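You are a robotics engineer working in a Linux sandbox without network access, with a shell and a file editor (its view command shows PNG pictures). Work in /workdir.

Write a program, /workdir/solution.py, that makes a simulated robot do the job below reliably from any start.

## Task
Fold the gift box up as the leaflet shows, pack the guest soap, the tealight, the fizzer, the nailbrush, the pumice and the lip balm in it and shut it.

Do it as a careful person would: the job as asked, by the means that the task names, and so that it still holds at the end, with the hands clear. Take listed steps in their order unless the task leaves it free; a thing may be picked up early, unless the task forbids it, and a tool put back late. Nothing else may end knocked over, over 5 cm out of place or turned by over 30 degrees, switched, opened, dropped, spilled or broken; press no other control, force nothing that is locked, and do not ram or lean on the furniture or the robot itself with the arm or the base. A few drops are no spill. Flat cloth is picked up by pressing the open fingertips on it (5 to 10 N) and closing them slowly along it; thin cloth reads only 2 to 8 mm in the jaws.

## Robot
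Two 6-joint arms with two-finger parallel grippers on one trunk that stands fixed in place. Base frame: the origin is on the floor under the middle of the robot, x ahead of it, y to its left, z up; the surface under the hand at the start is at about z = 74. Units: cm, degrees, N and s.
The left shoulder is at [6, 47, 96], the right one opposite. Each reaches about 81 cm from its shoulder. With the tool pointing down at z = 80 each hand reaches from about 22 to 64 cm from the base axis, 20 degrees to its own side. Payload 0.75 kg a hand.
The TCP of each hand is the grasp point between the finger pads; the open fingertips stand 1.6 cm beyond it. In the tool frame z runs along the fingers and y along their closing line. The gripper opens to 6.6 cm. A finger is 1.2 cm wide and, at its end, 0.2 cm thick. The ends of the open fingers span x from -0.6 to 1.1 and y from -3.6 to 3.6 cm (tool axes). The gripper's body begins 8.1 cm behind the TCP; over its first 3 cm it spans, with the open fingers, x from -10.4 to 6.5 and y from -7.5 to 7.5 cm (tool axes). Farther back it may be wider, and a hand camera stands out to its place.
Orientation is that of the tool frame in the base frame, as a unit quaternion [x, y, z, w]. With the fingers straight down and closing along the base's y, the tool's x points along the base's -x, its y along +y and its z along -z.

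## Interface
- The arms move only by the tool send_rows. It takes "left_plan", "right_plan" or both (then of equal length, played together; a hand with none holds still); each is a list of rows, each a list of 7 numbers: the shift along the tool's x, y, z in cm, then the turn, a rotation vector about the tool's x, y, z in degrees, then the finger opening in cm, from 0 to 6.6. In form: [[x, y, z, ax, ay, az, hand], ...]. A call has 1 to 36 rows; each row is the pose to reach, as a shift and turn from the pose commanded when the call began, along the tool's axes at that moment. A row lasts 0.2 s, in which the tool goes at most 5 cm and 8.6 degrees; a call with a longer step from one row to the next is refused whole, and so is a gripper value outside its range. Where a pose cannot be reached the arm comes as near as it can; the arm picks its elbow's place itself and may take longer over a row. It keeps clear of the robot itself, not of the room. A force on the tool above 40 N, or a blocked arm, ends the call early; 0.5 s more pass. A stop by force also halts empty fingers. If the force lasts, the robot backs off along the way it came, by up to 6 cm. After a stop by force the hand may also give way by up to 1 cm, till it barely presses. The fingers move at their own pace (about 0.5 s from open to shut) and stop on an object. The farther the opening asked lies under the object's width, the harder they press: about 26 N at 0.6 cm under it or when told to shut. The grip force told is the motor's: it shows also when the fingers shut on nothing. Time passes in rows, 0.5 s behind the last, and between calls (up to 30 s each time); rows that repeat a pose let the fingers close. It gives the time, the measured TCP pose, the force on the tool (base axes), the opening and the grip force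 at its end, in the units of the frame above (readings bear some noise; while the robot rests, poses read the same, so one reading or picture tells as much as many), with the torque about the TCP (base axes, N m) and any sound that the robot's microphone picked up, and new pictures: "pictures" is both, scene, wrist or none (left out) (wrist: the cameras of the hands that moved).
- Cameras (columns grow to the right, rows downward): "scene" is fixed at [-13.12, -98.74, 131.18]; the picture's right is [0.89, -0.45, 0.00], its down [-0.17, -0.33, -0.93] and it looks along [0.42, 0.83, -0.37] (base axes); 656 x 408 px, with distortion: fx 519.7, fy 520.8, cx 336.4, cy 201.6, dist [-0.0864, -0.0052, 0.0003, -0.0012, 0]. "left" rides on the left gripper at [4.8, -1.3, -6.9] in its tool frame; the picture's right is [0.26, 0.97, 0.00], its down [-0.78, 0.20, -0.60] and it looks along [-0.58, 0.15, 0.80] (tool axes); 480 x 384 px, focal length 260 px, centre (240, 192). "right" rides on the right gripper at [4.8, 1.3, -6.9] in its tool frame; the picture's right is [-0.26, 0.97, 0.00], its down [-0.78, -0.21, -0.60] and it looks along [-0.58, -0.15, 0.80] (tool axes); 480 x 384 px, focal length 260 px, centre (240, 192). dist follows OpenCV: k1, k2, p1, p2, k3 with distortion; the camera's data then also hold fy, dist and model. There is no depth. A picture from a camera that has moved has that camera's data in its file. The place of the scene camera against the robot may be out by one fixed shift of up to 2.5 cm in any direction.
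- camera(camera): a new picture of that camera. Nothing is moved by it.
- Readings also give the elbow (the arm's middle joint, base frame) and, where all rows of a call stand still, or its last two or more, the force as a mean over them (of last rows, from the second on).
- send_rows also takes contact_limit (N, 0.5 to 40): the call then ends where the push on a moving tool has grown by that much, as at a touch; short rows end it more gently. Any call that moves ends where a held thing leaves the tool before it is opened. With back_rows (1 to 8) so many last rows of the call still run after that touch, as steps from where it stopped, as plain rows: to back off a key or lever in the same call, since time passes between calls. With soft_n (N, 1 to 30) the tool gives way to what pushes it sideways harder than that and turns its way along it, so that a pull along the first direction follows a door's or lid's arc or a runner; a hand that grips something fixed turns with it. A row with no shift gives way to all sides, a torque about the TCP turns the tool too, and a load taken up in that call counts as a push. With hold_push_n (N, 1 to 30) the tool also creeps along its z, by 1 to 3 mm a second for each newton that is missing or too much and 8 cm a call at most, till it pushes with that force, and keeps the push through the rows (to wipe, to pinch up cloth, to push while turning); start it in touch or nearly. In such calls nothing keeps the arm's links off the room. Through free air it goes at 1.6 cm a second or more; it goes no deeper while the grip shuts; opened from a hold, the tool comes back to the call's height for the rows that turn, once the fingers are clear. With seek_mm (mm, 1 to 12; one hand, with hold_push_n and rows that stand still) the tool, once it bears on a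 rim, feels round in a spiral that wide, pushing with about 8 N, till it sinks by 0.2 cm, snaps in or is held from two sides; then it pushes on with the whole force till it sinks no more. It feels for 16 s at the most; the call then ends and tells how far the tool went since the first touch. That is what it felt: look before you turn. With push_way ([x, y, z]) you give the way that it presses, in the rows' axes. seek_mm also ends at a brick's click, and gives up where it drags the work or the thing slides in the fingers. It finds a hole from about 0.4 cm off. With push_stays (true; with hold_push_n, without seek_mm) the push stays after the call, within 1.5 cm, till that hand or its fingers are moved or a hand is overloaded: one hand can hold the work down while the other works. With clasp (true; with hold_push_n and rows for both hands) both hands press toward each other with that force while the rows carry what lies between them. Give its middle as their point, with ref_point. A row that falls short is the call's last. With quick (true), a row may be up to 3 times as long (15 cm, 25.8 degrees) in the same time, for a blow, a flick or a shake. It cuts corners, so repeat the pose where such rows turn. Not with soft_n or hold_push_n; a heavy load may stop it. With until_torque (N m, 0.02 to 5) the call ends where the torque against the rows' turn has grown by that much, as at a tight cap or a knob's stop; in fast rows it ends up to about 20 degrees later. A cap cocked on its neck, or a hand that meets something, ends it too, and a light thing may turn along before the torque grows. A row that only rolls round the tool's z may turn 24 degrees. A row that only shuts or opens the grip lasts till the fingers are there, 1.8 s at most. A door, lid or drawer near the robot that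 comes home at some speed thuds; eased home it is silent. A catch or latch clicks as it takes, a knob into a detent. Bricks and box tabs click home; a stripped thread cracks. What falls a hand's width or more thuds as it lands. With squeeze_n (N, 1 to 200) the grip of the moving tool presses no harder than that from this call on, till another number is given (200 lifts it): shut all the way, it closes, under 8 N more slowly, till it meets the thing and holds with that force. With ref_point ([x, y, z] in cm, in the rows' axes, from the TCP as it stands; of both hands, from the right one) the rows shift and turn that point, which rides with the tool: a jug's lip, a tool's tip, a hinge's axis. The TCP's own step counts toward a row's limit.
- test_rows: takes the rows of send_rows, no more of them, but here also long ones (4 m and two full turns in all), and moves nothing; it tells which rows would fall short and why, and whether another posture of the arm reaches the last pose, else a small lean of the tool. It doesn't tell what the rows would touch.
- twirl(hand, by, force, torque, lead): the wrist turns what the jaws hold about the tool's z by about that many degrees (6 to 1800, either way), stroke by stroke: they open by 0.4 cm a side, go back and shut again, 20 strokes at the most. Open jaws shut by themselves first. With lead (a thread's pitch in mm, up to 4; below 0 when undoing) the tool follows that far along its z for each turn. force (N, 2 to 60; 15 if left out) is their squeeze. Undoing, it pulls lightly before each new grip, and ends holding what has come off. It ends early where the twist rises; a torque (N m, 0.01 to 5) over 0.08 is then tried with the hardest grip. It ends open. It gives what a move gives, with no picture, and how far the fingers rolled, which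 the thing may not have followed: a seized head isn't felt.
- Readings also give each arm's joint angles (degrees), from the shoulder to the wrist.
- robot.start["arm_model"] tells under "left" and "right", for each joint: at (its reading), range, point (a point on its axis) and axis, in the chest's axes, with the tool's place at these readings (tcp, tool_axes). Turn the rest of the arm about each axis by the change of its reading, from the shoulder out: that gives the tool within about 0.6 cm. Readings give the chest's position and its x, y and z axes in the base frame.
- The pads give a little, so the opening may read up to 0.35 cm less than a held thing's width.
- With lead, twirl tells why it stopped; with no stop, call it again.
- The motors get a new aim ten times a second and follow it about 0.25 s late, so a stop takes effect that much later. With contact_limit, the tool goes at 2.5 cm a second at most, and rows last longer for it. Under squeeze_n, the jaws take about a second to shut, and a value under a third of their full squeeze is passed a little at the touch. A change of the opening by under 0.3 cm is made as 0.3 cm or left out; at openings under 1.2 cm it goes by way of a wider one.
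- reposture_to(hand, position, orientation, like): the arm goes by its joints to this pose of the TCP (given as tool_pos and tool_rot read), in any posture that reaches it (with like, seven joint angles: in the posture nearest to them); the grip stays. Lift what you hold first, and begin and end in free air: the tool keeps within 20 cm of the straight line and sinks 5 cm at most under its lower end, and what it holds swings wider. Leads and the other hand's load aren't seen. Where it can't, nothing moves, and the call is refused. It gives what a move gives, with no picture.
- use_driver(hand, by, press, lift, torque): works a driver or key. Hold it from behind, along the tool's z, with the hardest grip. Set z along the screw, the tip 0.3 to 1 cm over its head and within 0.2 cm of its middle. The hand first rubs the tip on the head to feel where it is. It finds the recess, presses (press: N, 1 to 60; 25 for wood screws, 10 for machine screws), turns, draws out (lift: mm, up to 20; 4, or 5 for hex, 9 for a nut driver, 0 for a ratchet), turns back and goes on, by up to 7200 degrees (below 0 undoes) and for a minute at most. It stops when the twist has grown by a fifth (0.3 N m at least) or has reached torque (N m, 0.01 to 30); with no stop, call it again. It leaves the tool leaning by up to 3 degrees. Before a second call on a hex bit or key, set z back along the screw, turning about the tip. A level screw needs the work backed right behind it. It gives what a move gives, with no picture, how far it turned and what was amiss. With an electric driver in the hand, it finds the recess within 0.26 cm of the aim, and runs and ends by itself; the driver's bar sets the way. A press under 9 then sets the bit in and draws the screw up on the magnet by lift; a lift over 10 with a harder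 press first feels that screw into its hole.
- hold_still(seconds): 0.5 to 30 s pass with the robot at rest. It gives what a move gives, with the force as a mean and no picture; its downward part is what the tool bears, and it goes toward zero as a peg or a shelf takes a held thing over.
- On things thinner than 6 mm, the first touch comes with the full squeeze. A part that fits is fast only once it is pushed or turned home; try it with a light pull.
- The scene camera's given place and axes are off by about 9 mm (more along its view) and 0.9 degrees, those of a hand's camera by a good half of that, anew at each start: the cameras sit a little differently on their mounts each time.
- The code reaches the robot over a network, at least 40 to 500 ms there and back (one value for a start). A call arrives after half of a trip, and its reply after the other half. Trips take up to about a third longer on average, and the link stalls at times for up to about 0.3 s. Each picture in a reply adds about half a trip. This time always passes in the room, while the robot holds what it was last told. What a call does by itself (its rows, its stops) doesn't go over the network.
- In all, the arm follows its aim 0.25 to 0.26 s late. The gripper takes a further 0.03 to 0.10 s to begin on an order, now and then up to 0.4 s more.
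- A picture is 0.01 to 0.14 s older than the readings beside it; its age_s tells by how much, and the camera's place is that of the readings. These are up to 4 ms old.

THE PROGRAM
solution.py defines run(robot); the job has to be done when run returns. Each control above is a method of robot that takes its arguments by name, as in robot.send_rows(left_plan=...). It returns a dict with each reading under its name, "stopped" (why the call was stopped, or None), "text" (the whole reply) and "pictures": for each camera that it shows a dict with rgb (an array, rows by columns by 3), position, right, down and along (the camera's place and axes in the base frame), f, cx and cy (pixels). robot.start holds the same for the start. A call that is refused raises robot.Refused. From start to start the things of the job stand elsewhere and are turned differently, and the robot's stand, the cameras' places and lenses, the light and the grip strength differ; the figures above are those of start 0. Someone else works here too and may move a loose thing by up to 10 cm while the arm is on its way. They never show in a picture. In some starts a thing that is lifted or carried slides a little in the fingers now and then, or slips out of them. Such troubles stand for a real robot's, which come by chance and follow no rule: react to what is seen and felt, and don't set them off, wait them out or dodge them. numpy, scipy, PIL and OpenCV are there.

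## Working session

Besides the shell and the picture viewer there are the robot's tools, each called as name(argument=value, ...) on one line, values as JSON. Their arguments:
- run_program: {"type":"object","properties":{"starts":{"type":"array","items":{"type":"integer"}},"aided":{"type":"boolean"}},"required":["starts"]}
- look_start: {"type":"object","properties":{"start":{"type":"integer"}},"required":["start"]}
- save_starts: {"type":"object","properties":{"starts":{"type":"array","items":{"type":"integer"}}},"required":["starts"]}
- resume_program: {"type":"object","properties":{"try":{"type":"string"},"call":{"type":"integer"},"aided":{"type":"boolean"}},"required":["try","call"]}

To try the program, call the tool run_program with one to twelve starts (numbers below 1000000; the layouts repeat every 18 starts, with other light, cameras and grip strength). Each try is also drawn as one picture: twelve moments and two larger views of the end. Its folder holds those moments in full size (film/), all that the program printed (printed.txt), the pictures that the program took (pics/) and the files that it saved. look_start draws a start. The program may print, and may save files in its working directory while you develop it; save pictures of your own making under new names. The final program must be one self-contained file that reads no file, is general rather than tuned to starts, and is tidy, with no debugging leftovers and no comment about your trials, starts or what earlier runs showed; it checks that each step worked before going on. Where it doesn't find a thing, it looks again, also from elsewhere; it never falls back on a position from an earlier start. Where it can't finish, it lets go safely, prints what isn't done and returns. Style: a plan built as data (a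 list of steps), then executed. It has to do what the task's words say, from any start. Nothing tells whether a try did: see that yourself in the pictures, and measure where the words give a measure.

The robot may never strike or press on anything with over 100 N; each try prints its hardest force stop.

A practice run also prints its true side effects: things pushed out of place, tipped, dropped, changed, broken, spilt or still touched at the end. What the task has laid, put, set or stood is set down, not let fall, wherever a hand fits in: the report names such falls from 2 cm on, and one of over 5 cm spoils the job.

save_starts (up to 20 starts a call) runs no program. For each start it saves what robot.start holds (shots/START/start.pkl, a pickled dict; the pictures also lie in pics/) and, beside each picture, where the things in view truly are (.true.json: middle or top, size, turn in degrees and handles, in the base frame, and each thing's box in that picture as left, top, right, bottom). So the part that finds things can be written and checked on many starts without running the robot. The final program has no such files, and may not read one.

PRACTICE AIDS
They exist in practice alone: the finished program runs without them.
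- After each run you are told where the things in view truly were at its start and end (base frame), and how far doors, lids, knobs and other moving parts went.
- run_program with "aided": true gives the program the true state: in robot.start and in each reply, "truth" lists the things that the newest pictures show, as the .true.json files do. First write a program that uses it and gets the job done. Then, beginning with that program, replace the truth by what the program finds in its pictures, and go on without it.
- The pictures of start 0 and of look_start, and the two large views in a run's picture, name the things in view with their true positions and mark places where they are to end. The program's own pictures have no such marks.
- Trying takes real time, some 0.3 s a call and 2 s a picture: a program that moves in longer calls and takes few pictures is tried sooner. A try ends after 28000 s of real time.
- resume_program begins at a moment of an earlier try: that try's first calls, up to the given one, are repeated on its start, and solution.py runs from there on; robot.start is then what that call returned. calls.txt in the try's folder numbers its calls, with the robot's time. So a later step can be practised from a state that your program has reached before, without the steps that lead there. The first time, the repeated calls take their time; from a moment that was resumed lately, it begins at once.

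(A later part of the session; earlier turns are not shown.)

```bash
cd /workdir && cat src/d_box.py && cat dev/harness.py dev/build.py dev/ed.py dev/dry.py && sed -n 1,80p src/g_table.py
```

```text
# ---------------------------------------------------------------- the box

CARD = 0.3


class Panel:
    """A piece of the flat blank in the box's own axes, x across the box and y toward the lid.
    The first two corners are the ends of the crease that joins it to its parent."""

    def __init__(self, parent, *corners):
        self.parent = parent
        self.corners = np.array([(x, y, CARD / 2) for x, y in corners])
        self.crease = self.corners[:2].mean(0)
        along = np.abs(unit(self.corners[1] - self.corners[0]))
        out = unit((self.corners[2] - self.crease) * (1 - along))
        self.axes = np.column_stack([out, along, UP])
        self.length, self.half, _ = ((self.corners - self.crease) @ self.axes).max(0)

    def edges(self):
        """The ends of each edge and the way out of the panel there."""
        for a, b in zip(self.corners, np.roll(self.corners, -1, 0)):
            normal = unit(np.cross(b - a, UP))
            yield a, b, normal * np.sign(normal @ (a - self.corners.mean(0)))


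def whole(parent, *corners):
    """A panel across the box's middle, from its corners on one side."""
    first, *others = corners
    return Panel(parent, (-first[0], first[1]), *corners, *((-x, y) for x, y in reversed(others)))


def pair(name, parent, *corners):
    """A panel on each side of the box, from its corners on the right."""
    return {side + " " + name: Panel(parent.replace("its", side), *((sign * x, y) for x, y in corners))
            for side, sign in (("right", 1), ("left", -1))}


PANELS = {"base": whole(None, (9.15, -7.4), (9.15, 7.42)),
          "front wall": whole("base", (9.15, -7.4), (9.15, -12.11)),
          "wall top": whole("front wall", (8.82, -12.11), (8.8, -12.77)),
          "inner wall": whole("wall top", (8.8, -12.77), (8.64, -17.4)),
          **pair("tab", "inner wall", (3.4, -17.4), (6.4, -17.4), (6.4, -17.7), (3.4, -17.7)),
          **pair("side", "base", (9.15, -7.07), (9.15, 7.07), (13.89, 7.07), (13.89, -7.07)),
          **pair("front ear", "its side", (9.35, -7.07), (13.7, -7.07), (13.7, -11), (12.8, -12.99), (9.35, -12.99)),
          **pair("back ear", "its side", (9.35, 7.07), (13.7, 7.07), (13.7, 10.4), (12.7, 12.35), (9.35, 12.35)),
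          "back wall": whole("base", (9.15, 7.42), (9.15, 12.11)),
          "lid": whole("back wall", (8.72, 12.11), (8.72, 25.9)),
          **pair("wing", "lid", (8.72, 12.4), (8.72, 25.22), (12.62, 23.62), (12.62, 16.85), (11.65, 15.03),
                 (10.68, 13.72), (9.6, 12.87)),
          "flap": whole("lid", (8.2, 25.9), (7.12, 29.8))}


def family(panel):
    """A panel and all that hang on it."""
    return [panel] + [name for child in PANELS if PANELS[child].parent == panel for name in family(child)]


def rolled(wall, fold):
    """The angles of the front's three creases, when its inner half is folded so far over."""
    top = min(max(fold / 2, fold - 14), 90)
    return {"front wall": wall, "wall top": top, "inner wall": fold - top}


class Box:
    """Where the box lies (x, y and turn) and how far each crease is bent."""

    def __init__(self, place, angles=None):
        self.place = np.array(place, float)
        self.angles = dict.fromkeys(PANELS, 0.0) | (angles or {})
        self.carried = {"base": (vec(place[0], place[1], TABLE), rot_z(place[2]))}

    def bent(self, angles):
        return Box(self.place, self.angles | angles)

    def at(self, place):
        return Box(place, self.angles)

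    def point(self, x, y, z=0.0):
        return self.carried["base"][0] + self.way(x, y, z)

    def way(self, x, y, z=0.0):
        return self.carried["base"][1] @ (x, y, z)

    def carry(self, name):
        """The shift and turn that take a panel's points on the flat blank to where they are now."""
        if name not in self.carried:
            panel = PANELS[name]
            shift, rot = self.carry(panel.parent)
            bend = turn(self.angles[name] * vec(panel.axes[1, 0], -panel.axes[0, 0], 0))
            self.carried[name] = shift + rot @ (panel.crease - bend @ panel.crease), rot @ bend
        return self.carried[name]

    def frame(self, name):
        """The middle of a panel's crease, and its axes: out from the crease, along it, and off its inner face."""
        shift, rot = self.carry(name)
        return shift + rot @ PANELS[name].crease, rot @ PANELS[name].axes

    def on(self, name, out, along=0.0, off=0.0):
        crease, axes = self.frame(name)
        return crease + axes @ (out, along, off)

    def corners(self, name):
        shift, rot = self.carry(name)
        return shift + PANELS[name].corners @ rot.T

    def blocks(self, without=()):
        """The panels as blocks: middle, axes and half size."""
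        return [(self.on(name, panel.length / 2), self.frame(name)[1], vec(panel.length / 2, panel.half, CARD / 2))
                for name, panel in PANELS.items() if name not in without and "tab" not in name]


# ---------------------------------------------------------------- the hands' shape and what is in their way

ROBOT_BODY = [(vec(0, 0, 76), np.eye(3), vec(19.7, 70, 9)), (vec(0, 0, 100), np.eye(3), vec(12, 35, 40))]


def finger_points(opening):
    """Points on the edges of the fingers, from the middle of the fingertips, and the room that each wants."""
    points = [(x, side * (opening / 2 + y), -d, 0.09 * d - 0.12)
              for side in (1, -1) for d in (0, 0.6, 1.2, 1.9, 2.7, 3.6, 4.6, 5.7, 7)
              for x in (-0.47 - 0.35 * d, 0.47 + 0.21 * d) for y in (0, min(0.26 + 0.41 * d, 2.2))]
    return np.array(points)


def hand_balls(opening):
    """Balls that fill the hand: middle and radius. The first eight are the fingers."""
    fingers = [(-0.07 * d, side * (opening / 2 + 0.6 * r), -d, r) for d, r in ((1, 0.8), (3, 1.4), (5.5, 2), (8, 2.2))
               for side in (1, -1)]
    rail = [(-0.4, y, -11.2, 2.3) for y in (-5.6, -2.8, 0, 2.8, 5.6)]
    return np.array(fingers + rail + [(-8.4, 0, -11, 3), (-4.5, 0, -12.5, 2.5), (4.4, 0, -9.3, 2.6),
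                                      (0, 0, -14.5, 3.7), (0, 0, -18, 3.5), (0, 0, -21.6, 3.5)])


def placed(shape, tips, rots):
    """A shape's points at one or many poses of the fingertips."""
    return np.asarray(tips)[..., None, :] + shape[:, :3] @ np.swapaxes(rots, -1, -2)


def distance(points, blocks):
    """How far each point is from the nearest block."""
    flat = points.reshape(-1, 3)
    nearest = np.full(len(flat), np.inf)
    for middle, axes, half in blocks:
        x, y, z = np.abs(axes.T @ flat.T - (middle @ axes)[:, None]) - half[:, None]
        outside = np.sqrt(np.maximum(x, 0) ** 2 + np.maximum(y, 0) ** 2 + np.maximum(z, 0) ** 2)
        nearest = np.minimum(nearest, outside + np.minimum(np.maximum(np.maximum(x, y), z), 0))
    return nearest.reshape(points.shape[:-1])


def room(tips, rots, opening, blocks, for_fingers=None):
    """The room that the hand has at each pose: that of its fingers beyond what they want, and that of its body."""
    fingers, body = finger_points(opening), hand_balls(opening)[8:]
    points, balls = placed(fingers, tips, rots), placed(body, tips, rots)
    fine = np.minimum(distance(points, blocks if for_fingers is None else for_fingers), points[..., 2] - TABLE)
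    rough = np.minimum(distance(balls, blocks + ROBOT_BODY), balls[..., 2] - TABLE)
    return (fine - fingers[:, 3]).min(-1), (rough - body[:, 3]).min(-1)


def apart(tips, rots, opening, other):
    """The gap between a hand at each pose and the other arm's hand as it stands."""
    mine, theirs = hand_balls(opening), hand_balls(other.opening)
    gaps = cdist(placed(mine, tips, rots).reshape(-1, 3), placed(theirs, *other.pose())) - theirs[:, 3]
    return (gaps.min(1).reshape(len(tips), -1) - mine[:, 3]).min(1)
import pickle, base64, zlib, time, traceback, builtins
np.set_printoptions(suppress=True, linewidth=200, precision=2)
LOG=[]; VIEWS=[]; OFF=np.zeros(3); ASSIST=False; UNTIL=None; BRIEF=[]; STEP=-1; SPY=()
def note(*a): LOG.append('%d %.0f '%(REC.n,REC.t)+' '.join(map(str,a)))
def print(*a): note('##',*a); BRIEF.append('%d '%REC.n+' '.join(map(str,a)).replace('Trying to ','')[:110])
def tname(p): return p.replace(' wing',' lid wing').replace('flap','lid flap')
ab=lambda k:''.join(w[0] for w in k.split()).upper() if ' ' in k else k
class Rec:
    def __init__(s, robot, n0=0):
        s.robot=robot; s.start=robot.start; s.Refused=robot.Refused; s.log=[]; s.n=n0; s.truth={}; s.fresh={}; s.hands=None; s.t=0; s._old={}
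        s.eat(robot.start)
    def eat(s, r):
        s.t=r.get('time',s.t)
        if r.get('truth') and r.get('pictures'):
            s.fresh={t['name'].replace('gift box ',''):t for t in r['truth']}; s.truth.update(s.fresh)
    def __getattr__(s, k):
        f=getattr(s.robot,k)
        def g(**kw):
            spy=k=='send_rows' and STEP in SPY
            if spy: kw['pictures']='both'
            try: r=f(**kw)
            except s.Refused as e: note('REFUSED',k,e); raise
            s.n+=1; s.eat(r)
            e=dict(n=s.n,call=k,kw=kw,reply={a:b for a,b in r.items() if a not in('pictures','truth')},pics=list(r.get('pictures',{})))
            if s.hands is not None: e['arms']={a.name:dict(aim=a.aim.copy(),cal=a.calibration.copy(),drag=a.drag.copy()) for a in s.hands.arms}
            s.log.append(e)
            x=[l for l in r.get('text','').split('\n') if l and (not l.startswith(('left','right','time','chest','taken','stops so','stopped')) or 'reach' in l)]
            if r.get('stopped') or x: note('!!',(r.get('stopped') or '')[:90],x)
            if spy and s.hands is not None: note('spy',s.news(),s.where())
            return r
        return g
    def where(s):
        t=s.truth.get('gift box')
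        if not t: return ''
        p=vec(*t['centre'][:2],t['yaw'])+OFF; R=rot_z(p[2])
        return 'box %s '%p.round(1)+' '.join('%s %s F%s'%(a.name[0],((a.pose(np.array(s.log[-1]['reply'][a.name+'_joint angles'])[[0,1,3,4,5,6]])[0]-vec(*p[:2],74))@R).round(1),(np.array(s.log[-1]['reply'][a.name+'_wrist_force'])@R).round()) for a in s.hands.arms)
    def news(s):
        now={ab(k):'%.0f'%(t['now']+0.01) for k,t in sorted(s.fresh.items()) if 'now' in t}
        out=' '.join('%s=%s'%(k,v) for k,v in now.items() if abs(float(s._old.get(k,0))-float(v))>0.9); s._old.update(now); return out
def true_box(b):
    t=REC.fresh.get('gift box'); place=vec(*t['centre'][:2],t['yaw'])+OFF if t else None
    return place,{p:REC.fresh[tname(p)]['now'] for p in PANELS if 'now' in REC.fresh.get(tname(p),{})}
_view=Hands.view
def _logged(self,arm):
    v=_view(self,arm)
    VIEWS.append(dict(n=REC.n,arm=arm.name,joints=arm.joints.copy(),gap=arm.gap,cal=arm.calibration.copy(),png=cv2.imencode('.png',v.rgb)[1].tobytes(),f=v.focal,c=v.centre,truth=dict(REC.truth),fresh=list(REC.fresh),off=OFF.copy(),other=self.other(arm).joints.copy()))
    return v
Hands.view=_logged
_track=track; SHARES=[]
def track(*a):
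    r=_track(*a); SHARES.append(round(r[2],2)); return r
_glance=Bench.glance
def glance(b,arm,search=False):
    before=b.box; doubts=dict(b.doubts); SHARES.clear(); ok=_glance(b,arm,search)
    VIEWS[-1].update(prior=(before.place,before.angles,doubts),post=(b.box.place,b.box.angles,dict(b.doubts)),search=search)
    place,ang=true_box(b); s='glance %s%s #%d %s'%(arm.name[0],'*'*search,len(VIEWS)-1,SHARES)
    s+=' '+' '.join('%s=%.0f~%.0f'%(ab(p),b.box.angles[p],b.doubts[p]) for p in PANELS if doubts[p]>4 or abs(b.box.angles[p]-before.angles[p])>3)
    if place is not None:
        e=wrap(b.box.place-place); bad={p:a for p,a in ang.items() if abs(a-b.box.angles[p])>5}
        s+=' err %s | %s'%(e.round(1),REC.news())
        if bad: s+=' BAD '+' '.join('%s %.0f/%.0f'%(ab(p),b.box.angles[p],a) for p,a in bad.items())
        if ASSIST:
            if np.hypot(*e[:2])>0.7 or abs(e[2])>2.5: b.box=b.box.at(place); s+=' SETPLACE'
            bad|={p:a for p,a in ang.items() if b.doubts[p]>4.9}
            b.box=b.box.bent(bad); b.doubts|={p:2.0 for p in bad}; ok=True
    else: s+=' at %s'%b.box.place.round(1)
    note(s); return ok
Bench.glance=glance
_shift=Bench.shift
def shift(b,place): note('shift',b.box.place.round(1),'->',place.round(1)); _shift(b,place)
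Bench.shift=shift
_prep=Bench.prepare
def prepare(b,make,liked):
    arm,T=_prep(b,make,liked); note('prepared',arm.name,'q',arm.aim.round(),'hold',b.holder[0].aim.round()); return arm,T
Bench.prepare=prepare
_miss=Bench.miss
def miss(b,arm,stroke,touch):
    m=_miss(b,arm,stroke,touch); note('   miss',(m@rot_z(b.box.place[2])).round(2),'F',(arm.force@rot_z(b.box.place[2])).round()); return m
Bench.miss=miss
_sight=sight_ware
def sight_ware(b,views,name,*a):
    r=_sight(b,views,name,*a); t=REC.fresh.get(name); VIEWS[-1]['ware']=name
    note('sight #%d'%(len(VIEWS)-1),name,r,b.wares.get(name),t and (vec(*t['centre'][:2],t['yaw'])+OFF).round(1),sorted(round(c,1) for c,m,p in find_wares.options if m==name)); return r
_held=Haul.held_by
def held_by(h,arm): note('gap %.2f of %.1f'%(arm.gap,h.width)); return _held(h,arm)
Haul.held_by=held_by
def checkpoint(b,name,index):
    h=b.holder and (b.hands.arms.index(b.holder[0]),[(t.point,t.force) for t in b.holder[1].touches],tuple(b.holder[1][1:]),b.holder[2])
    st=dict(n=REC.n,arms=[dict(a.__dict__) for a in b.hands.arms],place=b.box.place,angles=b.box.angles,holder=h,depth=list(b.depth.values()),off=OFF.copy(),index=index,first=FIRST,
        rest={k:v for k,v in b.__dict__.items() if k not in('hands','box','holder','depth')})
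    pickle.dump(st,open('ck_%s.pkl'%name,'wb'))
def begin(robot):
    global REC,FIRST
    st=pickle.loads(zlib.decompress(base64.b64decode(STATE))) if STATE else None
    REC=Rec(robot,st['n'] if st else 0); hands=Hands(REC); REC.hands=hands; b=Bench(hands)
    if st:
        for a,d in zip(hands.arms,st['arms']): a.__dict__.update(d)
        b.__dict__.update(st['rest']); b.box=Box(st['place'],st['angles']); b.depth=dict(zip(hands.arms,st['depth'])); OFF[:]=st['off']; FIRST=st['first']
        if st['holder']:
            i,t,rest,held=st['holder']; b.holder=hands.arms[i],Stroke([Touch(p,b.box,f) for p,f in t],*rest),held
    return b,st
def save(b):
    pickle.dump(REC.log,open('log.pkl','wb')); open('log.txt','w').write('\n'.join(LOG)+'\n')
    pickle.dump(dict(views=VIEWS,cal={a.name:a.calibration for a in b.hands.arms}),open('views.pkl','wb'))
    builtins.print('\n'.join(BRIEF[-5:]))
def run(robot):
    global FIRST,STEP
    t0=time.time(); b,st=begin(robot); k=-1
    try:
        if not st:
            if not attempt(b,Step('find',chart_table)): return
            FIRST=b.box.place; VIEWS[0]['place']=FIRST; g=REC.truth.get('gift box')
            if g: OFF[:]=wrap(FIRST-vec(*g['centre'][:2],g['yaw']))
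            note('charted',FIRST,'off',OFF,'edge',b.edge,'leaflet',b.leaflet[0],{n[:3]:p.round(1).tolist() for n,p in b.wares.items()})
        plan=make_plan(Box(FIRST))
        for k in range(st['index'] if st else 0,UNTIL or len(plan)):
            STEP=k; checkpoint(b,str(k),k); note('== step',k,plan[k].what)
            if not attempt(b,plan[k],TRIES): break
        else: k+=1; checkpoint(b,str(k),k)
        attempt(b,Step('clear',finish),1)
    except Exception: print(traceback.format_exc()[-700:]); BRIEF.append(LOG[-1][-400:])
    finally:
        BRIEF.append('reached step %d, call %d, t %.0f, real %.0f'%(k,REC.n,REC.t,time.time()-t0)); save(b)
TRIES=4
# usage: build.py "python settings or file" [run checkpoint]
import sys,glob,base64,zlib,pickle,os
src=''.join(open(f).read() for f in sorted(glob.glob('/workdir/src/*.py')))
state=''
if len(sys.argv)>2:
    raw=open(f'/workdir/runs/{sys.argv[2]}/ck_{sys.argv[3]}.pkl','rb').read(); state=base64.b64encode(zlib.compress(raw)).decode()
    print('resume call',pickle.loads(raw)['n'])
extra=open(sys.argv[1]).read() if os.path.exists(sys.argv[1]) else sys.argv[1]
out=src+'\nSTATE=%r\n'%state+open('/workdir/dev/harness.py').read()+'\n'+extra+'\n'
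compile(out,'solution.py','exec'); open('/workdir/solution.py','w').write(out)
def edit(f,*pairs):
    p='/workdir/'+(f if '/' in f else 'src/'+f+'.py'); s=open(p).read()
    for a,b in zip(pairs[::2],pairs[1::2]):
        assert s.count(a)==1,(f,s.count(a),a[:70]); s=s.replace(a,b)
    open(p,'w').write(s)
def between(f,a,b,new):
    p='/workdir/'+(f if '/' in f else 'src/'+f+'.py'); s=open(p).read()
    i=s.index(a); k=s.index(b,i+1) if b else len(s); open(p,'w').write(s[:i]+new+s[k:])
# dry run of the plan on an ideal robot with the true layouts; perception is replaced by expectation
import os
os.environ['OMP_NUM_THREADS']=os.environ['OPENBLAS_NUM_THREADS']='1'
exec(open('/workdir/dev/env.py').read())
import io,contextlib,traceback,time
from multiprocessing import Pool
LAY=pickle.load(open('/workdir/dev/layouts.pkl','rb')); TAB=pickle.load(open('/workdir/dev/tables.pkl','rb'))
class Fake:
    class Refused(Exception): pass
    def __init__(s): s.hands=None; s.rows=0; s.pics=0; s.start=s.reply(); s.item=0
    def reply(s,**k):
        r={'stopped':None,'text':'heard: click, click','time':s.rows*0.2,'pictures':{}}
        for i,n in enumerate(('left','right')):
            a=s.hands.arms[i] if s.hands else None
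            r[n+'_joint angles']=np.insert(a.aim if a else vec(30,10,80,0,80,0),2,0); r[n+'_opening']=max(a.opening,s.item) if a else 6.6; r[n+'_wrist_force']=[0,0,0]
        return r
    def send_rows(s,**k):
        s.rows+=len(k.get('left_plan') or k['right_plan'])+4
        return s.reply()
    def __getattr__(s,k): return s.reply
CW=carry_ware
def one(k):
    t0=time.time(); f=Fake(); hands=Hands(f); f.hands=hands; b=Bench(hands); T=LAY[k]; g=T['gift box']; out=[]
    b.box=Box((*g['centre'][:2],g['yaw'])); b.edge,lf=TAB[k]; ax=lf[1]@rot_y(30); b.leaflet=((lf[0]-10*lf[1][:,0])*(1,1,0)+74*UP+ax@(9,0,16),ax,vec(9.3,21.6,17))
    b.wares={n:vec(*T[n]['centre'][:2],0 if WARES[n].round else T[n]['yaw']) if n in T else vec(50,-42,10) for n in WARES}
    def view(arm): f.pics+=1
    hands.view=view
    def glance(arm,search=False):
        f.pics+=1; a=b.box.angles; new={}
        for n,d in b.doubts.items():
            if d>0 and a[n]>60: new[n]=70 if n=='flap' and a[n]<80 else max(a[n],96) if 'wing' in n else max(a[n],89)
            if d>0 and 0<a[n]<12 and n not in('lid',): new[n]=12 if n!='front wall' else 8
            if n=='flap' and d>50: new[n]=70
        if b.doubts['wall top']>50: new|=rolled(89,179)
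        if b.doubts['back wall']>20: new['back wall']=a['back wall']
        b.box=b.box.bent(new); b.doubts={n:min(d,2.0) for n,d in b.doubts.items()}; return True
    b.glance=glance
    b.miss=lambda *a:np.zeros(3)
    globals()['sight_ware']=lambda *a:True; globals()['covered']=lambda *a:1
    cw=CW
    def carry(bench,h):
        f.item=h.width
        if not h.boxed: out.append('fetch%s %.2f'%(h.skew,share_haul(bench,bench.box,h)[0]))
        return cw(bench,h)
    globals()['carry_ware']=carry
    sh=b.shift
    def shift(p): out.append('->(%.0f,%.0f,%.0f)'%(p[0],p[1],p[2]%360)); sh(p)
    b.shift=shift
    st=b.settle
    def settle(w,l): st(w,l); out.append('%.2f'%w(b.box))
    b.settle=settle
    buf=io.StringIO()
    try:
        with contextlib.redirect_stdout(buf):
            for s in make_plan(b.box):
                n=s.arguments[0]; out.append('|'+(''.join(w[0] for w in n.split()) if isinstance(n,str) else s.what.split()[0]))
                f.item=WARES[n].size[1] if s.action is pack else 0
                if n=='guest soap' and not os.environ.get('ALL'): out[:]=[]
                if not attempt(b,s,1):
                    out.append('FAIL '+buf.getvalue().strip().split(': ',1)[-1][-70:]); buf.truncate(0); buf.seek(0)
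                    if s.action is not pack: break
    except Exception: out.append(traceback.format_exc()[-600:])
    return '%d (%.0f,%.0f,%.0f) e%.0f %s  T%.0f P%d cpu%.0f'%(k,*g['centre'][:2],g['yaw']%360,b.edge,' '.join(out).replace(' |','|'),f.rows*0.2,f.pics,time.time()-t0)
if __name__=='__main__':
    with Pool(2) as p:
        for r in p.imap(one,[int(a) for a in sys.argv[1:]] or range(18)): print(r,flush=True)


# ---------------------------------------------------------------- the table and the things on it

class Ware(NamedTuple):
    """A thing to pack: its size, the radius of its corners, the height of its straight sides, and how its
    middle looks against the table (redder, bluer, lighter, rougher)."""
    size: tuple
    corner: float
    sides: float
    looks: tuple

    @property
    def round(self):
        return 2 * self.corner >= self.size[0]

    def rim(self):
        """Points round it, seen from above, and the way out at each."""
        out = np.array([(cos(a), sin(a), 0) for a in np.arange(5, 360, 10.0)])
        core = vec(*self.size[:2], 0) / 2 - (self.corner, self.corner, 0)
        points = np.sign(out) * core + self.corner * out
        if self.round:
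            return points, out
        flat = [(way * (core + self.corner) + t * core * (1 - np.abs(way)), way) for t in np.linspace(-0.9, 0.9, 7)
                for way in (vec(1, 0, 0), vec(-1, 0, 0), vec(0, 1, 0), vec(0, -1, 0))]
        return np.concatenate([np.array(flat).transpose(1, 0, 2), [points[4::9], out[4::9]]], 1)

    def block(self, place):
        return vec(*place[:2], TABLE + self.size[2] / 2), rot_z(place[2]), vec(*self.size) / 2


WARES = {"guest soap": Ware((5.2, 3.5, 1.8), 0.6, 1.6, (0.03, 0.2, -0.03, 0.06)),
         "tealight": Ware((3.8, 3.8, 1.6), 1.9, 1.6, (0.07, -0.72, -0.01, 0.03)),
         "fizzer": Ware((4.0, 4.0, 1.8), 2.0, 1.7, (0.27, 0.21, -0.22, 0.02)),
         "nailbrush": Ware((5.4, 2.8, 1.9), 0.4, 0.8, (0.0, 0.0, -0.3, 0.13)),
         "pumice": Ware((5.0, 3.2, 1.8), 0.6, 1.6, (-0.01, 0.05, -0.28, 0.03)),
         "lip balm": Ware((4.0, 4.0, 1.8), 2.0, 1.7, (0.02, 0.1, -0.07, 0.09))}
CELL = 0.4


def traits(view):
    """How red, how blue, how light and how rough each pixel is."""
    red, green, blue = np.log(cv2.GaussianBlur(view.rgb.astype(np.float32), (0, 0), 0.7) + 6).transpose(2, 0, 1)
    rough = cv2.GaussianBlur((green - cv2.GaussianBlur(green, (0, 0), 2)) ** 2, (0, 0), 1.5)
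    return red - green, blue - green, green, np.sqrt(np.maximum(rough, 0))


def disc_mean(image, known, inner, outer):
    """The mean of the known cells in a ring round each cell."""
    steps = np.arange(-12, 13) * CELL
    radius = np.hypot(*np.meshgrid(steps, steps))
    ring = ((radius >= inner) & (radius < outer)).astype(np.float32)
    return cv2.filter2D(image * known, -1, ring) / np.maximum(cv2.filter2D(1.0 * known, -1, ring), 0.4 * ring.sum())


class Chart:
    """The table from above at some height, as views show it: each cell's traits against those of the bare table."""

    def __init__(self, views, height, edge):
        self.x, self.y = np.meshgrid(np.arange(14, 92, CELL), np.arange(-66, 66, CELL), indexing="ij")
        points = np.dstack([self.x, self.y, np.full(self.x.shape, TABLE + height)])
        total, weights = np.zeros((5, *self.x.shape)), np.zeros(self.x.shape)
        for view in views:
            pixels = view.project(points)
            steep = (view.camera[0][2] - TABLE) / np.linalg.norm(points - view.camera[0], axis=-1)
            shown = (view.lookup(view.hidden, pixels, 1.0) < 0.1) & (steep > 0.55)
            values = np.array([view.lookup(image, pixels) for image in (*traits(view), view.card)])
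            bare = shown & (values[4] < 0.1) & (self.x > edge + 1) & (self.x < edge + 34)
            if bare.sum() > 200:
                total += (values - np.median(values[:, bare], 1)[:, None, None]) * shown * steep ** 3
                weights += shown * steep ** 3
        self.traits, self.known = total[:4] / np.maximum(weights, 1e-6), weights > 0
        self.card = total[4] > 0.15 * weights

    def at(self, image, points):
        cells = (points[..., :2] - (self.x[0, 0], self.y[0, 0])) / CELL
        return map_coordinates(image, np.moveaxis(cells, -1, 0), order=1)

    def near_edge(self):
        """The x at which the table begins."""
```

```bash
cd /workdir && sed -n 80,125p src/g_table.py && cat dev/t4.py && cat dev/lg.sh dev/cb.py dev/fr.py dev/pr.py dev/env.py && ls runs | tail -30
```

```text
        """The x at which the table begins."""
        odd = np.minimum(np.abs(self.traits[:3]).T @ (15, 10, 1.5), 1).T
        count = self.known & ~self.card & (np.abs(self.y) < 45)
        rows = np.sum(odd * count, 1) / np.maximum(count.sum(1), 1)
        rows[count.sum(1) < 30] = 1
        fall = np.convolve(rows, [-1, -1, -2, -2, 2, 2, 1, 1], "same") - 4 * np.convolve(rows, np.arange(41) < 20, "same") / 20
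        return self.x[fall[:70].argmax(), 0] - CELL / 2

    def leaflet(self, edge):
        """The leaflet as a block that leans back: the best straight foot line with white paper behind it."""
        paper = np.clip(self.traits[1] / 0.08, 0, 1)
        along = np.linspace(-20, 20, 21)
        x, y = (part.ravel() for part in np.meshgrid(np.arange(edge + 25, 90, CELL), np.arange(-35, 36, 1.0)))
        best = -np.inf, None
        for angle in range(-24, 25, 2):
            def mean(behind, offsets):
                ways = np.array([(behind, offset, 0) for offset in offsets]) @ rot_z(angle).T
                return self.at(paper, np.column_stack([x, y])[:, None] + ways[:, :2]).mean(1)

            score = mean(1, along) + mean(2.5, along) - mean(-0.7, along) - mean(-2, along) - 0.2 * mean(1, (-23, 23))
            best = max(best, (score.max(), (x[score.argmax()], y[score.argmax()], angle)), key=lambda option: option[0])
        x, y, angle = best[1]
        axes = rot_z(angle) @ rot_y(30)
        return vec(x, y, TABLE) + axes @ (9, 0, 16), axes, vec(9.3, 21.6, 17)

    def spots(self, edge, blocks):
        """The cells in the middle of small things on the table, clear of some blocks, how well each stands out,
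        and how it looks."""
        points = np.dstack([self.x, self.y, np.full(self.x.shape, TABLE + 0.2)])
        free = self.known & ~self.card & (self.x > edge + 0.5) & (distance(points, blocks) > 0.5)
        own = np.array([image - cv2.resize(median_filter((image * free)[1::3, 1::3], 9), image.shape[::-1])
                        for image in self.traits])
        odd = np.minimum(np.linalg.norm(own.T / (0.06, 0.07, 0.3, 0.08), axis=-1), 1).T
        clear = disc_mean(odd, free, 0, 1.9) - disc_mean(odd, free, 3.2, 4.4)
        chosen = (clear > 0.25) & (disc_mean(1.0 * free, free | True, 0, 1.5) > 0.7) & (np.abs(self.y) < 59) & (self.x < 82)
        return points[chosen], clear[chosen], np.array([disc_mean(image, free, 0, 1.5)[chosen] for image in own]).T


def find_wares(views, names, edge, blocks, trust=1.0):
    """The places of those of some things that views show on the table, clear of some blocks.
    With less trust in their looks, they are known more by their shape."""
    points, clear, looks = Chart(views, 1.6, edge).spots(edge, blocks)
    options = []
    for name in names:
        own = np.array(WARES[name].looks)
        scatter = vec(0.02, 0.02, 0.1, 0.025) + vec(0.2, 0.2, 0, 0.3) * np.abs(own)
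exec(open('/workdir/dev/env.py').read())
import os
def near_edge(c):
    free=c.known&~c.card
    step=np.abs(c.traits[:3,3:]-c.traits[:3,:-3]).T@(15,10,3)
    free=(free[3:]&free[:-3]&(np.abs(c.y[3:])<45))
    return np.array([np.median(np.minimum(s[f],1)) if f.sum()>40 else 0 for s,f in zip(step.T,free)])[:70]
for run in sorted(glob.glob('runs/05[456]*')):
    run=run[5:]
    try: V=load_views(run)[:20]
    except Exception: continue
    V=[v for v in V if 'post' not in v.d and 'ware' not in v.d]
    if len(V)<12: continue
    c=Chart(V,0,38.0); r=near_edge(c)
    print('%-12s %.1f'%(run,c.near_edge()),''.join('%x'%min(int(v*15),15) for v in r))
#!/bin/bash
# lg.sh run from to
sed 's/np.float64//g; s/  */ /g; s/\[ /[/g; s/\. / /g; s/\.\]/]/g' runs/$1/log.txt | awk -v a=$2 -v b=$3 '$1>=a && $1<=b' | cut -c1-${4:-200}
# cb.py run a b : calls in the box frame (box place from the last logged view)
exec(open('/workdir/dev/env.py').read())
run=sys.argv[1]; L=pickle.load(open(f'/workdir/runs/{run}/log.pkl','rb')); a,b=int(sys.argv[2]),int(sys.argv[3])
V=[v for v in pickle.load(open(f'/workdir/runs/{run}/views.pkl','rb'))['views'] if 'post' in v and v['n']<=a]
p=V[-1]['post'][0]; R=rot_z(p[2]); O=vec(*p[:2],74); print('box',p.round(1))
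arms={x.name:x for x in ideal_arms()}
f=lambda v,n=1:' '.join(('%.'+str(n)+'f')%x for x in v)
for e in L:
    if a<=e['n']<=b:
        r=e['reply']; s='%d'%e['n']
        for n,arm in arms.items():
            if (n+'_plan' in e['kw'] or e['kw'].get('hand')==n) and (len(sys.argv)<5 or n[0] in sys.argv[4]):
                arm.read(r); arm.calibration=e['arms'][n]['cal']; tip,rot=arm.pose()
                s+=' |%s %s aim %s g%.1f/%.1f F %s'%(n[0],f((tip-O)@R),f((arm.pose(e['arms'][n]['aim'])[0]-O)@R),arm.gap,e['kw'].get(n+'_plan',[[0]*7])[-1][6],f(arm.force@R,0))
        print(s,'click'*r.get('text','').count('click'),(r.get('stopped') or '')[:40])
# fr.py runs: the pinch of the front roll
exec(open('/workdir/dev/env.py').read())
import re
for run in sys.argv[1:]:
    L=pickle.load(open(f'/workdir/runs/{run}/log.pkl','rb')); txt=open(f'/workdir/runs/{run}/log.txt').read()
    a=int(re.search(r'(\d+) \d+ == step 4',txt).group(1)); m=re.search(r'(\d+) \d+ == step 5',txt); b=int(m.group(1)) if m else 10**6
    Vs=pickle.load(open(f'/workdir/runs/{run}/views.pkl','rb'))['views']
    ks=[i for i,e in enumerate(L) if a<e['n']<=b and e['kw'].get('squeeze_n')==10]
    print('==',run,a,b,len(ks))
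    for i in ks[:1]:
        p=[v for v in Vs if 'post' in v and v['n']<=L[i]['n']][-1]['post'][0]; R=rot_z(p[2]); O=vec(*p[:2],74)
        n=[x for x in('left','right') if x+'_plan' in L[i]['kw'] and L[i]['kw'][x+'_plan'][0][6]>0][0]
        arm={x.name:x for x in ideal_arms()}[n]
        for e in L[i-8:i+4]:
            r=e['reply']; arm.read(r); arm.calibration=e['arms'][n]['cal']; tip,rot=arm.pose(); t=(tip-O)@R; am=(arm.pose(e['arms'][n]['aim'])[0]-O)@R
            tilt=np.degrees(np.arcsin((R.T@rot[:,2])[1]))
            print('  %d y%.1f z%.2f aim %.1f %.1f tilt%.0f g%.1f/%.1f G%.0f F%s'%(e['n'],t[1],t[2],am[1],am[2],tilt,arm.gap,e['kw'].get(n+'_plan',[[0]*7])[-1][6],r[n+'_finger_force'],(arm.force@R).round()[1:]),'click'*r.get('text','').count('click'),(r.get('stopped') or '')[:20])
# pr.py runs: every pry with its outcome
exec(open('/workdir/dev/env.py').read())
import re
def tname(p): return p.replace(' wing',' lid wing').replace('flap','lid flap')
tot={}
for run in sys.argv[1:]:
    lines=open(f'/workdir/runs/{run}/log.txt').read().split('\n'); Vs=pickle.load(open(f'/workdir/runs/{run}/views.pkl','rb'))['views']
    L={e['n']:e for e in pickle.load(open(f'/workdir/runs/{run}/log.pkl','rb'))}
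    first=Vs[0]['place']; plan=make_plan(Box(first)); step=None; out=''
    for k,l in enumerate(lines):
        m=re.search(r'== step (\d+)',l)
        if m: step=int(m.group(1)); out+='\n   %d:'%step if step in(0,1,4,7,8,9) else ''
        if step not in(0,1,4,7,8,9) or ' miss ' not in l: continue
        n=int(l.split()[0]); e=L[n]; plans=[v for kk,v in e['kw'].items() if kk.endswith('_plan') and v[-1][6]>6]
        if not plans or len(plans[0])<14 or ' miss ' not in lines[k-1] or int(lines[k-1].split()[0])!=n-1: continue
        if len([x for kk,x in L[n-1]['kw'].items() if kk.endswith('_plan')][0])<5 or not L[n+1]['pics']: continue
        g=lambda s:np.array(re.search(r'miss \[(.*?)\]',s).group(1).split(),float)
        panel='front wall' if step==4 else plan[step].arguments[0]
        v=[v for v in Vs if v['n']>n and 'post' in v][:2]; v=[x for x in v if tname(panel) in x['fresh']] or v
        true=v[0]['truth'].get(tname(panel),{}).get('now',np.nan); est=v[0]['post'][1][panel]
        ax=1 if step in(4,8) else 0; sg=-1 if (step==4 or side_of(panel)<0) else 1
        a,b=g(lines[k-1]),g(l)
        out+=' [%d e%+.1f z%+.1f > %+.1f z%+.1f = %.0f/%.0f]'%(n,sg*a[ax],a[2],sg*b[ax],b[2],true,est)
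        tot.setdefault(step,[]).append(true>(2.5 if step==4 else 3))
    print(run[-7:],out.replace('\n  ',' '))
print({k:'%d/%d'%(sum(v),len(v)) for k,v in tot.items()})
import sys,glob,pickle
exec(''.join(open(f).read() for f in sorted(glob.glob('/workdir/src/*.py'))))
np.set_printoptions(suppress=True, linewidth=200, precision=2)
def ideal_arms():
    r={n+k:v for n in('left','right') for k,v in (('_joint angles',[30,10,0,80,0,80,0]),('_opening',6.6),('_wrist_force',[0,0,0]))}
    return Arm('left',r),Arm('right',r)
def load_views(run):
    D=pickle.load(open(f'/workdir/runs/{run}/views.pkl','rb')); out=[]
    for d in D['views']:
        a={x.name:x for x in ideal_arms()}[d['arm']]; a.joints=d['joints']; a.gap=d['gap']; a.calibration=d['cal'] if np.any(d['cal']) else D['cal'][d['arm']]
        v=View(dict(rgb=cv2.imdecode(np.frombuffer(d['png'],np.uint8),1),f=d['f'][0],fy=d['f'][1],cx=d['c'][0],cy=d['c'][1]),a); v.d=d; out.append(v)
    return out
def grid_png(ims,cols,path='/workdir/v/a.png',scale=1):
    from PIL import Image
    ims=list(ims)+[0*ims[0]]*(-len(ims)%cols)
    im=Image.fromarray(np.vstack([np.hstack(ims[r:r+cols]) for r in range(0,len(ims),cols)]).astype(np.uint8))
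    im.resize((int(im.width*scale),int(im.height*scale)),Image.LANCZOS).save(path)
044_start2
045_start2
046_start2
047_start2
048_start2
049_start2
050_start2
051_start2
052_start2
053_start2
054_start1
054_start10
054_start13
054_start4
055_start1
055_start11
055_start2
055_start4
056_start18
056_start20
056_start21
056_start23
056_start24
056_start25
056_start26
056_start27
056_start28
056_start30
056_start31
056_start32
```

```bash
cd /workdir && python dev/pr.py $(ls runs | grep 056_) 2>&1 | cut -c1-420; python dev/fr.py 056_start21 056_start27 056_start20 2>&1
```

```text
start18   0: [34 e-4.6 z+0.3 > -4.4 z+0.6 = 0/5] [40 e-0.1 z+0.0 > +0.4 z-0.6 = 7/10]  1: [71 e+0.0 z-0.1 > -5.3 z+0.0 = 12/11]  4: [128 e+0.0 z+0.0 > -1.4 z+0.5 = 3/2]  7: [208 e+0.1 z+0.1 > -2.9 z-0.4 = 8/5] [214 e-0.2 z-0.0 > -0.5 z+0.1 = 19/19]  8: [243 e-0.0 z+0.1 > -0.1 z+0.3 = 15/14]  9: [271 e-1.8 z+0.5 > -1.7 z+0.8 = 0/-0] [277 e+0.1 z+0.1 > +0.3 z-0.1 = 9/8]
start20   0: [26 e-3.4 z+0.4 > -3.5 z+0.6 = 0/7] [48 e-3.5 z+0.4 > -3.4 z+0.7 = 0/6] [123 e-0.0 z-0.0 > +0.1 z-0.2 = 10/8]  1: [153 e-0.1 z-0.0 > -3.8 z-0.5 = 0/0] [157 e+0.1 z+0.1 > -3.8 z-0.6 = 0/-0] [161 e-0.0 z-0.1 > -0.0 z+0.1 = 11/10]  4: [227 e-0.1 z+0.1 > -1.6 z+0.4 = 1/-2] [231 e-0.2 z+0.1 > -0.7 z+0.2 = 5/4]  7: [303 e-0.1 z+0.1 > -3.0 z-0.3 = 0/-3] [307 e-0.1 z-0.0 > -3.2 z-0.4 = 0/-3] [311 e-0.0 z+0.1 > -
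start21   0: [26 e-1.8 z+0.4 > -1.9 z+0.9 = 0/-1] [32 e+0.0 z-0.1 > +0.1 z+0.0 = 12/11]  1: [75 e-0.2 z-0.0 > -0.1 z-0.1 = 11/10]  4: [128 e-0.1 z-0.0 > -0.4 z+0.1 = 4/3]
start23   0: [35 e-0.1 z-0.1 > +0.1 z-0.4 = 9/7]  1: [86 e-0.0 z+0.1 > -0.1 z+0.3 = 14/12]  4: [139 e-1.8 z+0.4 > -1.6 z+0.4 = -0/4] [164 e-1.9 z+0.3 > -1.7 z+0.4 = 0/2] [170 e-0.0 z-0.1 > -0.4 z+0.3 = 4/9]  7: [271 e-0.0 z+0.0 > -3.5 z-0.1 = 9/6]  8: [291 e+0.0 z+0.1 > -0.2 z+0.5 = 18/12]  9: [320 e-0.1 z+0.0 > +0.2 z-0.4 = 8/8]
start24   0: [26 e-0.0 z-0.0 > +0.3 z-0.3 = 9/7]  1: [49 e-0.2 z-0.1 > -5.1 z-0.4 = 8/8]  4: [113 e-0.1 z+0.0 > -0.8 z+0.3 = 2/4]  7: [207 e-0.1 z+0.0 > -2.4 z-0.4 = 0/2] [211 e+0.1 z+0.1 > -2.4 z-0.4 = 0/2] [215 e-0.1 z+0.1 > +0.1 z+0.1 = 12/7]  8: [244 e-0.1 z+0.1 > -1.3 z+0.6 = 0/-1] [250 e-0.0 z+0.1 > -1.3 z+0.6 = 3/2] [256 e-0.1 z+0.1 > -0.1 z+0.3 = 17/16]  9: [284 e-0.1 z+0.1 > +0.0 z-0.4 = 8/7] [290 e-0.0 z-0.
start25   0: [35 e-0.0 z+0.0 > +0.2 z-0.4 = 8/6] [41 e-0.1 z-0.0 > -0.8 z+0.3 = 22/21]  1: [82 e+0.1 z+0.1 > -6.2 z-0.1 = 6/6] [88 e-0.1 z-0.0 > -3.0 z+0.1 = 36/5]  4: [152 e-0.0 z+0.1 > -1.3 z+0.4 = 0/1] [158 e-0.1 z+0.2 > -0.5 z+0.2 = 6/6]
start26   0: [43 e-2.6 z+0.3 > -2.6 z+0.8 = 0/-3] [49 e-0.1 z-0.1 > -0.1 z-0.2 = 10/6] [55 e-0.1 z+0.0 > -1.3 z+0.5 = 26/13]  1: [99 e-0.0 z+0.1 > -0.0 z+0.1 = 13/11]  4: [153 e-0.1 z+0.1 > -0.4 z+0.2 = 4/2] [159 e+0.0 z+0.1 > -0.6 z+0.3 = 8/8]  7: [302 e-0.1 z-0.1 > -0.1 z+0.1 = 12/12]  8: [322 e-1.4 z+0.4 > -1.5 z+0.6 = 0/1] [328 e-0.0 z-0.0 > -0.1 z+0.3 = 13/13]  9: [356 e-2.1 z+0.4 > -2.2 z+0.7 = 0/2] [362 e+0.0 
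start27   0: [26 e-0.1 z+0.0 > -0.3 z+0.3 = 15/14]  1: [56 e-0.1 z+0.0 > -3.8 z-0.6 = -0/-1] [60 e-0.1 z-0.1 > -3.8 z-0.5 = 0/-1] [64 e-0.1 z+0.0 > -0.3 z+0.1 = 14/12]  4: [117 e-0.1 z-0.0 > -1.8 z+0.5 = 0/-1] [121 e-0.1 z-0.0 > -0.7 z+0.2 = 6/7]
start28   0: [35 e-2.2 z+0.4 > -2.0 z+0.7 = 0/1] [41 e-0.1 z-0.0 > +0.1 z-0.1 = 11/11]  1: [64 e-0.1 z+0.1 > -2.0 z+0.4 = 12/0]  4: [131 e-0.1 z+0.1 > -0.4 z+0.2 = 3/2]  7: [202 e-0.1 z+0.1 > +0.0 z+0.1 = 12/12]  8: [222 e-0.0 z+0.1 > -1.4 z+0.6 = 10/10]  9: [251 e+0.0 z-0.0 > +0.3 z-0.4 = 9/12]
start30   0: [26 e-0.1 z-0.0 > +0.2 z-0.3 = 10/9]  1: [60 e-0.0 z-0.0 > -6.2 z+0.2 = 12/12]  4: [112 e-0.0 z+0.0 > -1.8 z+0.4 = 1/-2] [116 e-0.1 z+0.0 > -0.7 z+0.3 = 6/6]  7: [260 e-0.1 z+0.0 > +0.1 z+0.1 = 13/11]  8: [294 e-0.1 z+0.0 > -1.4 z+0.6 = 2/3] [300 e-0.0 z+0.0 > -0.4 z+0.3 = 19/17]  9: [329 e-0.1 z+0.0 > +0.2 z-0.6 = 7/7] [335 e+0.0 z-0.0 > -2.2 z+0.8 = 38/36]
start31   0: [26 e-0.0 z+0.0 > +0.1 z+0.0 = 11/8]  1: [69 e-0.2 z+0.1 > -0.2 z+0.3 = 13/12]  4: [147 e-0.1 z+0.1 > -1.6 z+0.2 = 1/-2] [151 e-0.1 z+0.1 > -0.6 z+0.2 = 5/5]  7: [239 e-0.1 z+0.1 > -3.3 z-0.4 = 3/-0] [243 e-0.0 z-0.0 > -0.2 z+0.2 = 16/16]  8: [263 e-1.4 z+0.4 > -1.4 z+0.6 = 0/-1] [270 e+0.1 z+0.1 > -1.5 z+0.7 = 3/0] [274 e-0.1 z+0.1 > -0.2 z+0.3 = 16/15]  9: [302 e-1.5 z+0.5 > -1.7 z+0.9 = 0/1] [308 e+0.
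start32   0: [35 e-0.2 z+0.1 > -0.3 z+0.2 = 14/14]  1: [103 e-0.1 z+0.1 > -4.2 z-0.1 = 9/8]  4: [156 e-0.1 z+0.0 > -1.7 z+0.4 = 1/-1] [160 e-0.2 z+0.1 > -0.8 z+0.2 = 7/6]  7: [231 e-0.0 z+0.0 > -3.4 z-0.4 = 1/-2] [235 e-0.1 z+0.1 > -0.2 z+0.1 = 15/13]  8: [255 e-1.4 z+0.3 > -1.5 z+0.7 = 0/1] [261 e-0.1 z+0.0 > -1.4 z+0.7 = 6/6] [267 e+0.1 z+0.1 > -0.5 z+0.4 = 23/22]  9: [303 e-0.1 z+0.0 > +0.1 z-0.3 = 8/9]
{0: '14/20', 1: '13/17', 4: '12/21', 7: '10/16', 8: '12/18', 9: '12/15'}
== 056_start21 119 1000000 1
  144 y-5.8 z1.95 aim -4.8 1.3 tilt-1 g3.7/3.6 G6 F[-5. 14.]  
  145 y-6.1 z0.53 aim -5.4 -0.4 tilt-1 g3.1/3.3 G26 F[-2.  2.]  stopped in row 4 (le
  146 y-6.0 z0.54 aim -5.4 -0.4 tilt-0 g3.4/3.3 G12 F[-6. 15.]  
  147 y-6.4 z0.51 aim -5.5 0.3 tilt0 g2.9/2.5 G19 F[ 9. -2.]  
  148 y-6.4 z0.47 aim -5.7 0.6 tilt0 g2.7/1.8 G26 F[11. -5.]  
  149 y-6.4 z0.57 aim -6.0 0.6 tilt1 g2.6/1.2 G30 F[12. -8.]  
  150 y-6.6 z0.49 aim -7.1 0.4 tilt1 g2.6/0.0 G29 F[17. -7.]  
  151 y-7.2 z0.71 aim -7.1 2.2 tilt-1 g2.2/1.6 G30 F[ 14. -17.]  
  152 y-7.2 z0.71 aim -7.1 2.2 tilt-1 g2.2/0.0 G10 F[ 14. -16.]  
  153 y-7.2 z0.53 aim -7.6 0.9 tilt-1 g2.2/0.0 G11 F[5. 0.]  
  154 y-7.2 z0.63 aim -8.0 0.1 tilt-1 g2.2/0.0 G11 F[6. 8.]  
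  155 y-7.3 z0.58 aim -8.3 -0.7 tilt-1 g2.2/0.0 G11 F[ 3. 14.]  
== 056_start27 108 1000000 1
  139 y-5.8 z1.14 aim -4.8 1.3 tilt-0 g3.7/3.6 G5 F[-15.   4.]  
  140 y-6.1 z0.49 aim -5.4 -0.3 tilt-0 g3.1/3.3 G24 F[3. 1.]  stopped in row 4 (ri
  141 y-6.1 z0.53 aim -5.4 -0.3 tilt-0 g3.0/3.3 G23 F[-17.  20.]  
  142 y-6.3 z0.45 aim -5.5 0.3 tilt0 g2.7/2.5 G13 F[5. 0.]  
  143 y-6.5 z0.45 aim -5.8 0.5 tilt0 g2.3/1.8 G32 F[ 3. -2.]  
  144 y-6.5 z0.45 aim -6.1 0.5 tilt0 g2.2/1.2 G30 F[ 8. -4.]  
  145 y-6.6 z0.50 aim -7.1 0.4 tilt0 g2.2/0.0 G29 F[12. -3.]  
  146 y-7.1 z0.85 aim -7.1 2.2 tilt-1 g2.1/1.6 G27 F[ 17. -19.]  
  147 y-7.1 z0.93 aim -7.1 2.2 tilt-1 g2.1/0.0 G10 F[ 14. -18.]  
  148 y-7.1 z0.72 aim -7.5 1.1 tilt-1 g2.2/0.0 G11 F[ 5. -2.]  
  149 y-7.1 z0.51 aim -7.8 0.4 tilt-1 g2.2/0.0 G11 F[6. 2.]  
  150 y-7.1 z0.47 aim -8.1 -0.3 tilt-1 g2.2/0.0 G11 F[1. 9.]  
== 056_start20 218 264 1
  247 y-5.9 z1.71 aim -4.8 1.3 tilt-0 g3.6/3.6 G3 F[ 7. -0.]  stopped in row 3 (le
  248 y-5.9 z1.43 aim -4.8 1.3 tilt-1 g3.7/3.6 G4 F[-15.   8.]  
  249 y-6.1 z0.65 aim -5.4 -0.4 tilt-0 g3.4/3.3 G4 F[-0. 19.]  
  250 y-6.4 z0.61 aim -5.5 0.3 tilt-0 g2.7/2.5 G11 F[4. 3.]  
  251 y-6.7 z0.66 aim -5.8 0.5 tilt-0 g2.0/1.8 G10 F[4. 3.]  
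  252 y-7.0 z0.67 aim -6.1 0.5 tilt-0 g1.4/1.2 G14 F[-3. -0.]  
  253 y-7.3 z0.67 aim -7.1 0.4 tilt-0 g0.8/0.0 G25 F[ 0. -0.]  
  254 y-7.5 z1.76 aim -7.1 2.2 tilt-1 g1.6/1.6 G0 F[ 3. -6.]  
  255 y-7.4 z1.85 aim -7.1 2.2 tilt-1 g0.8/0.0 G21 F[-1. -2.]  
  256 y-7.3 z1.85 aim -7.6 0.9 tilt-0 g0.8/0.0 G21 F[-6. 15.]  
  257 y-7.3 z1.76 aim -7.9 0.2 tilt-1 g0.8/0.0 G21 F[-7. 20.]  
  258 y-7.3 z1.67 aim -8.3 -0.6 tilt-1 g0.8/0.0 G22 F[-2. 25.] clickclick 
```

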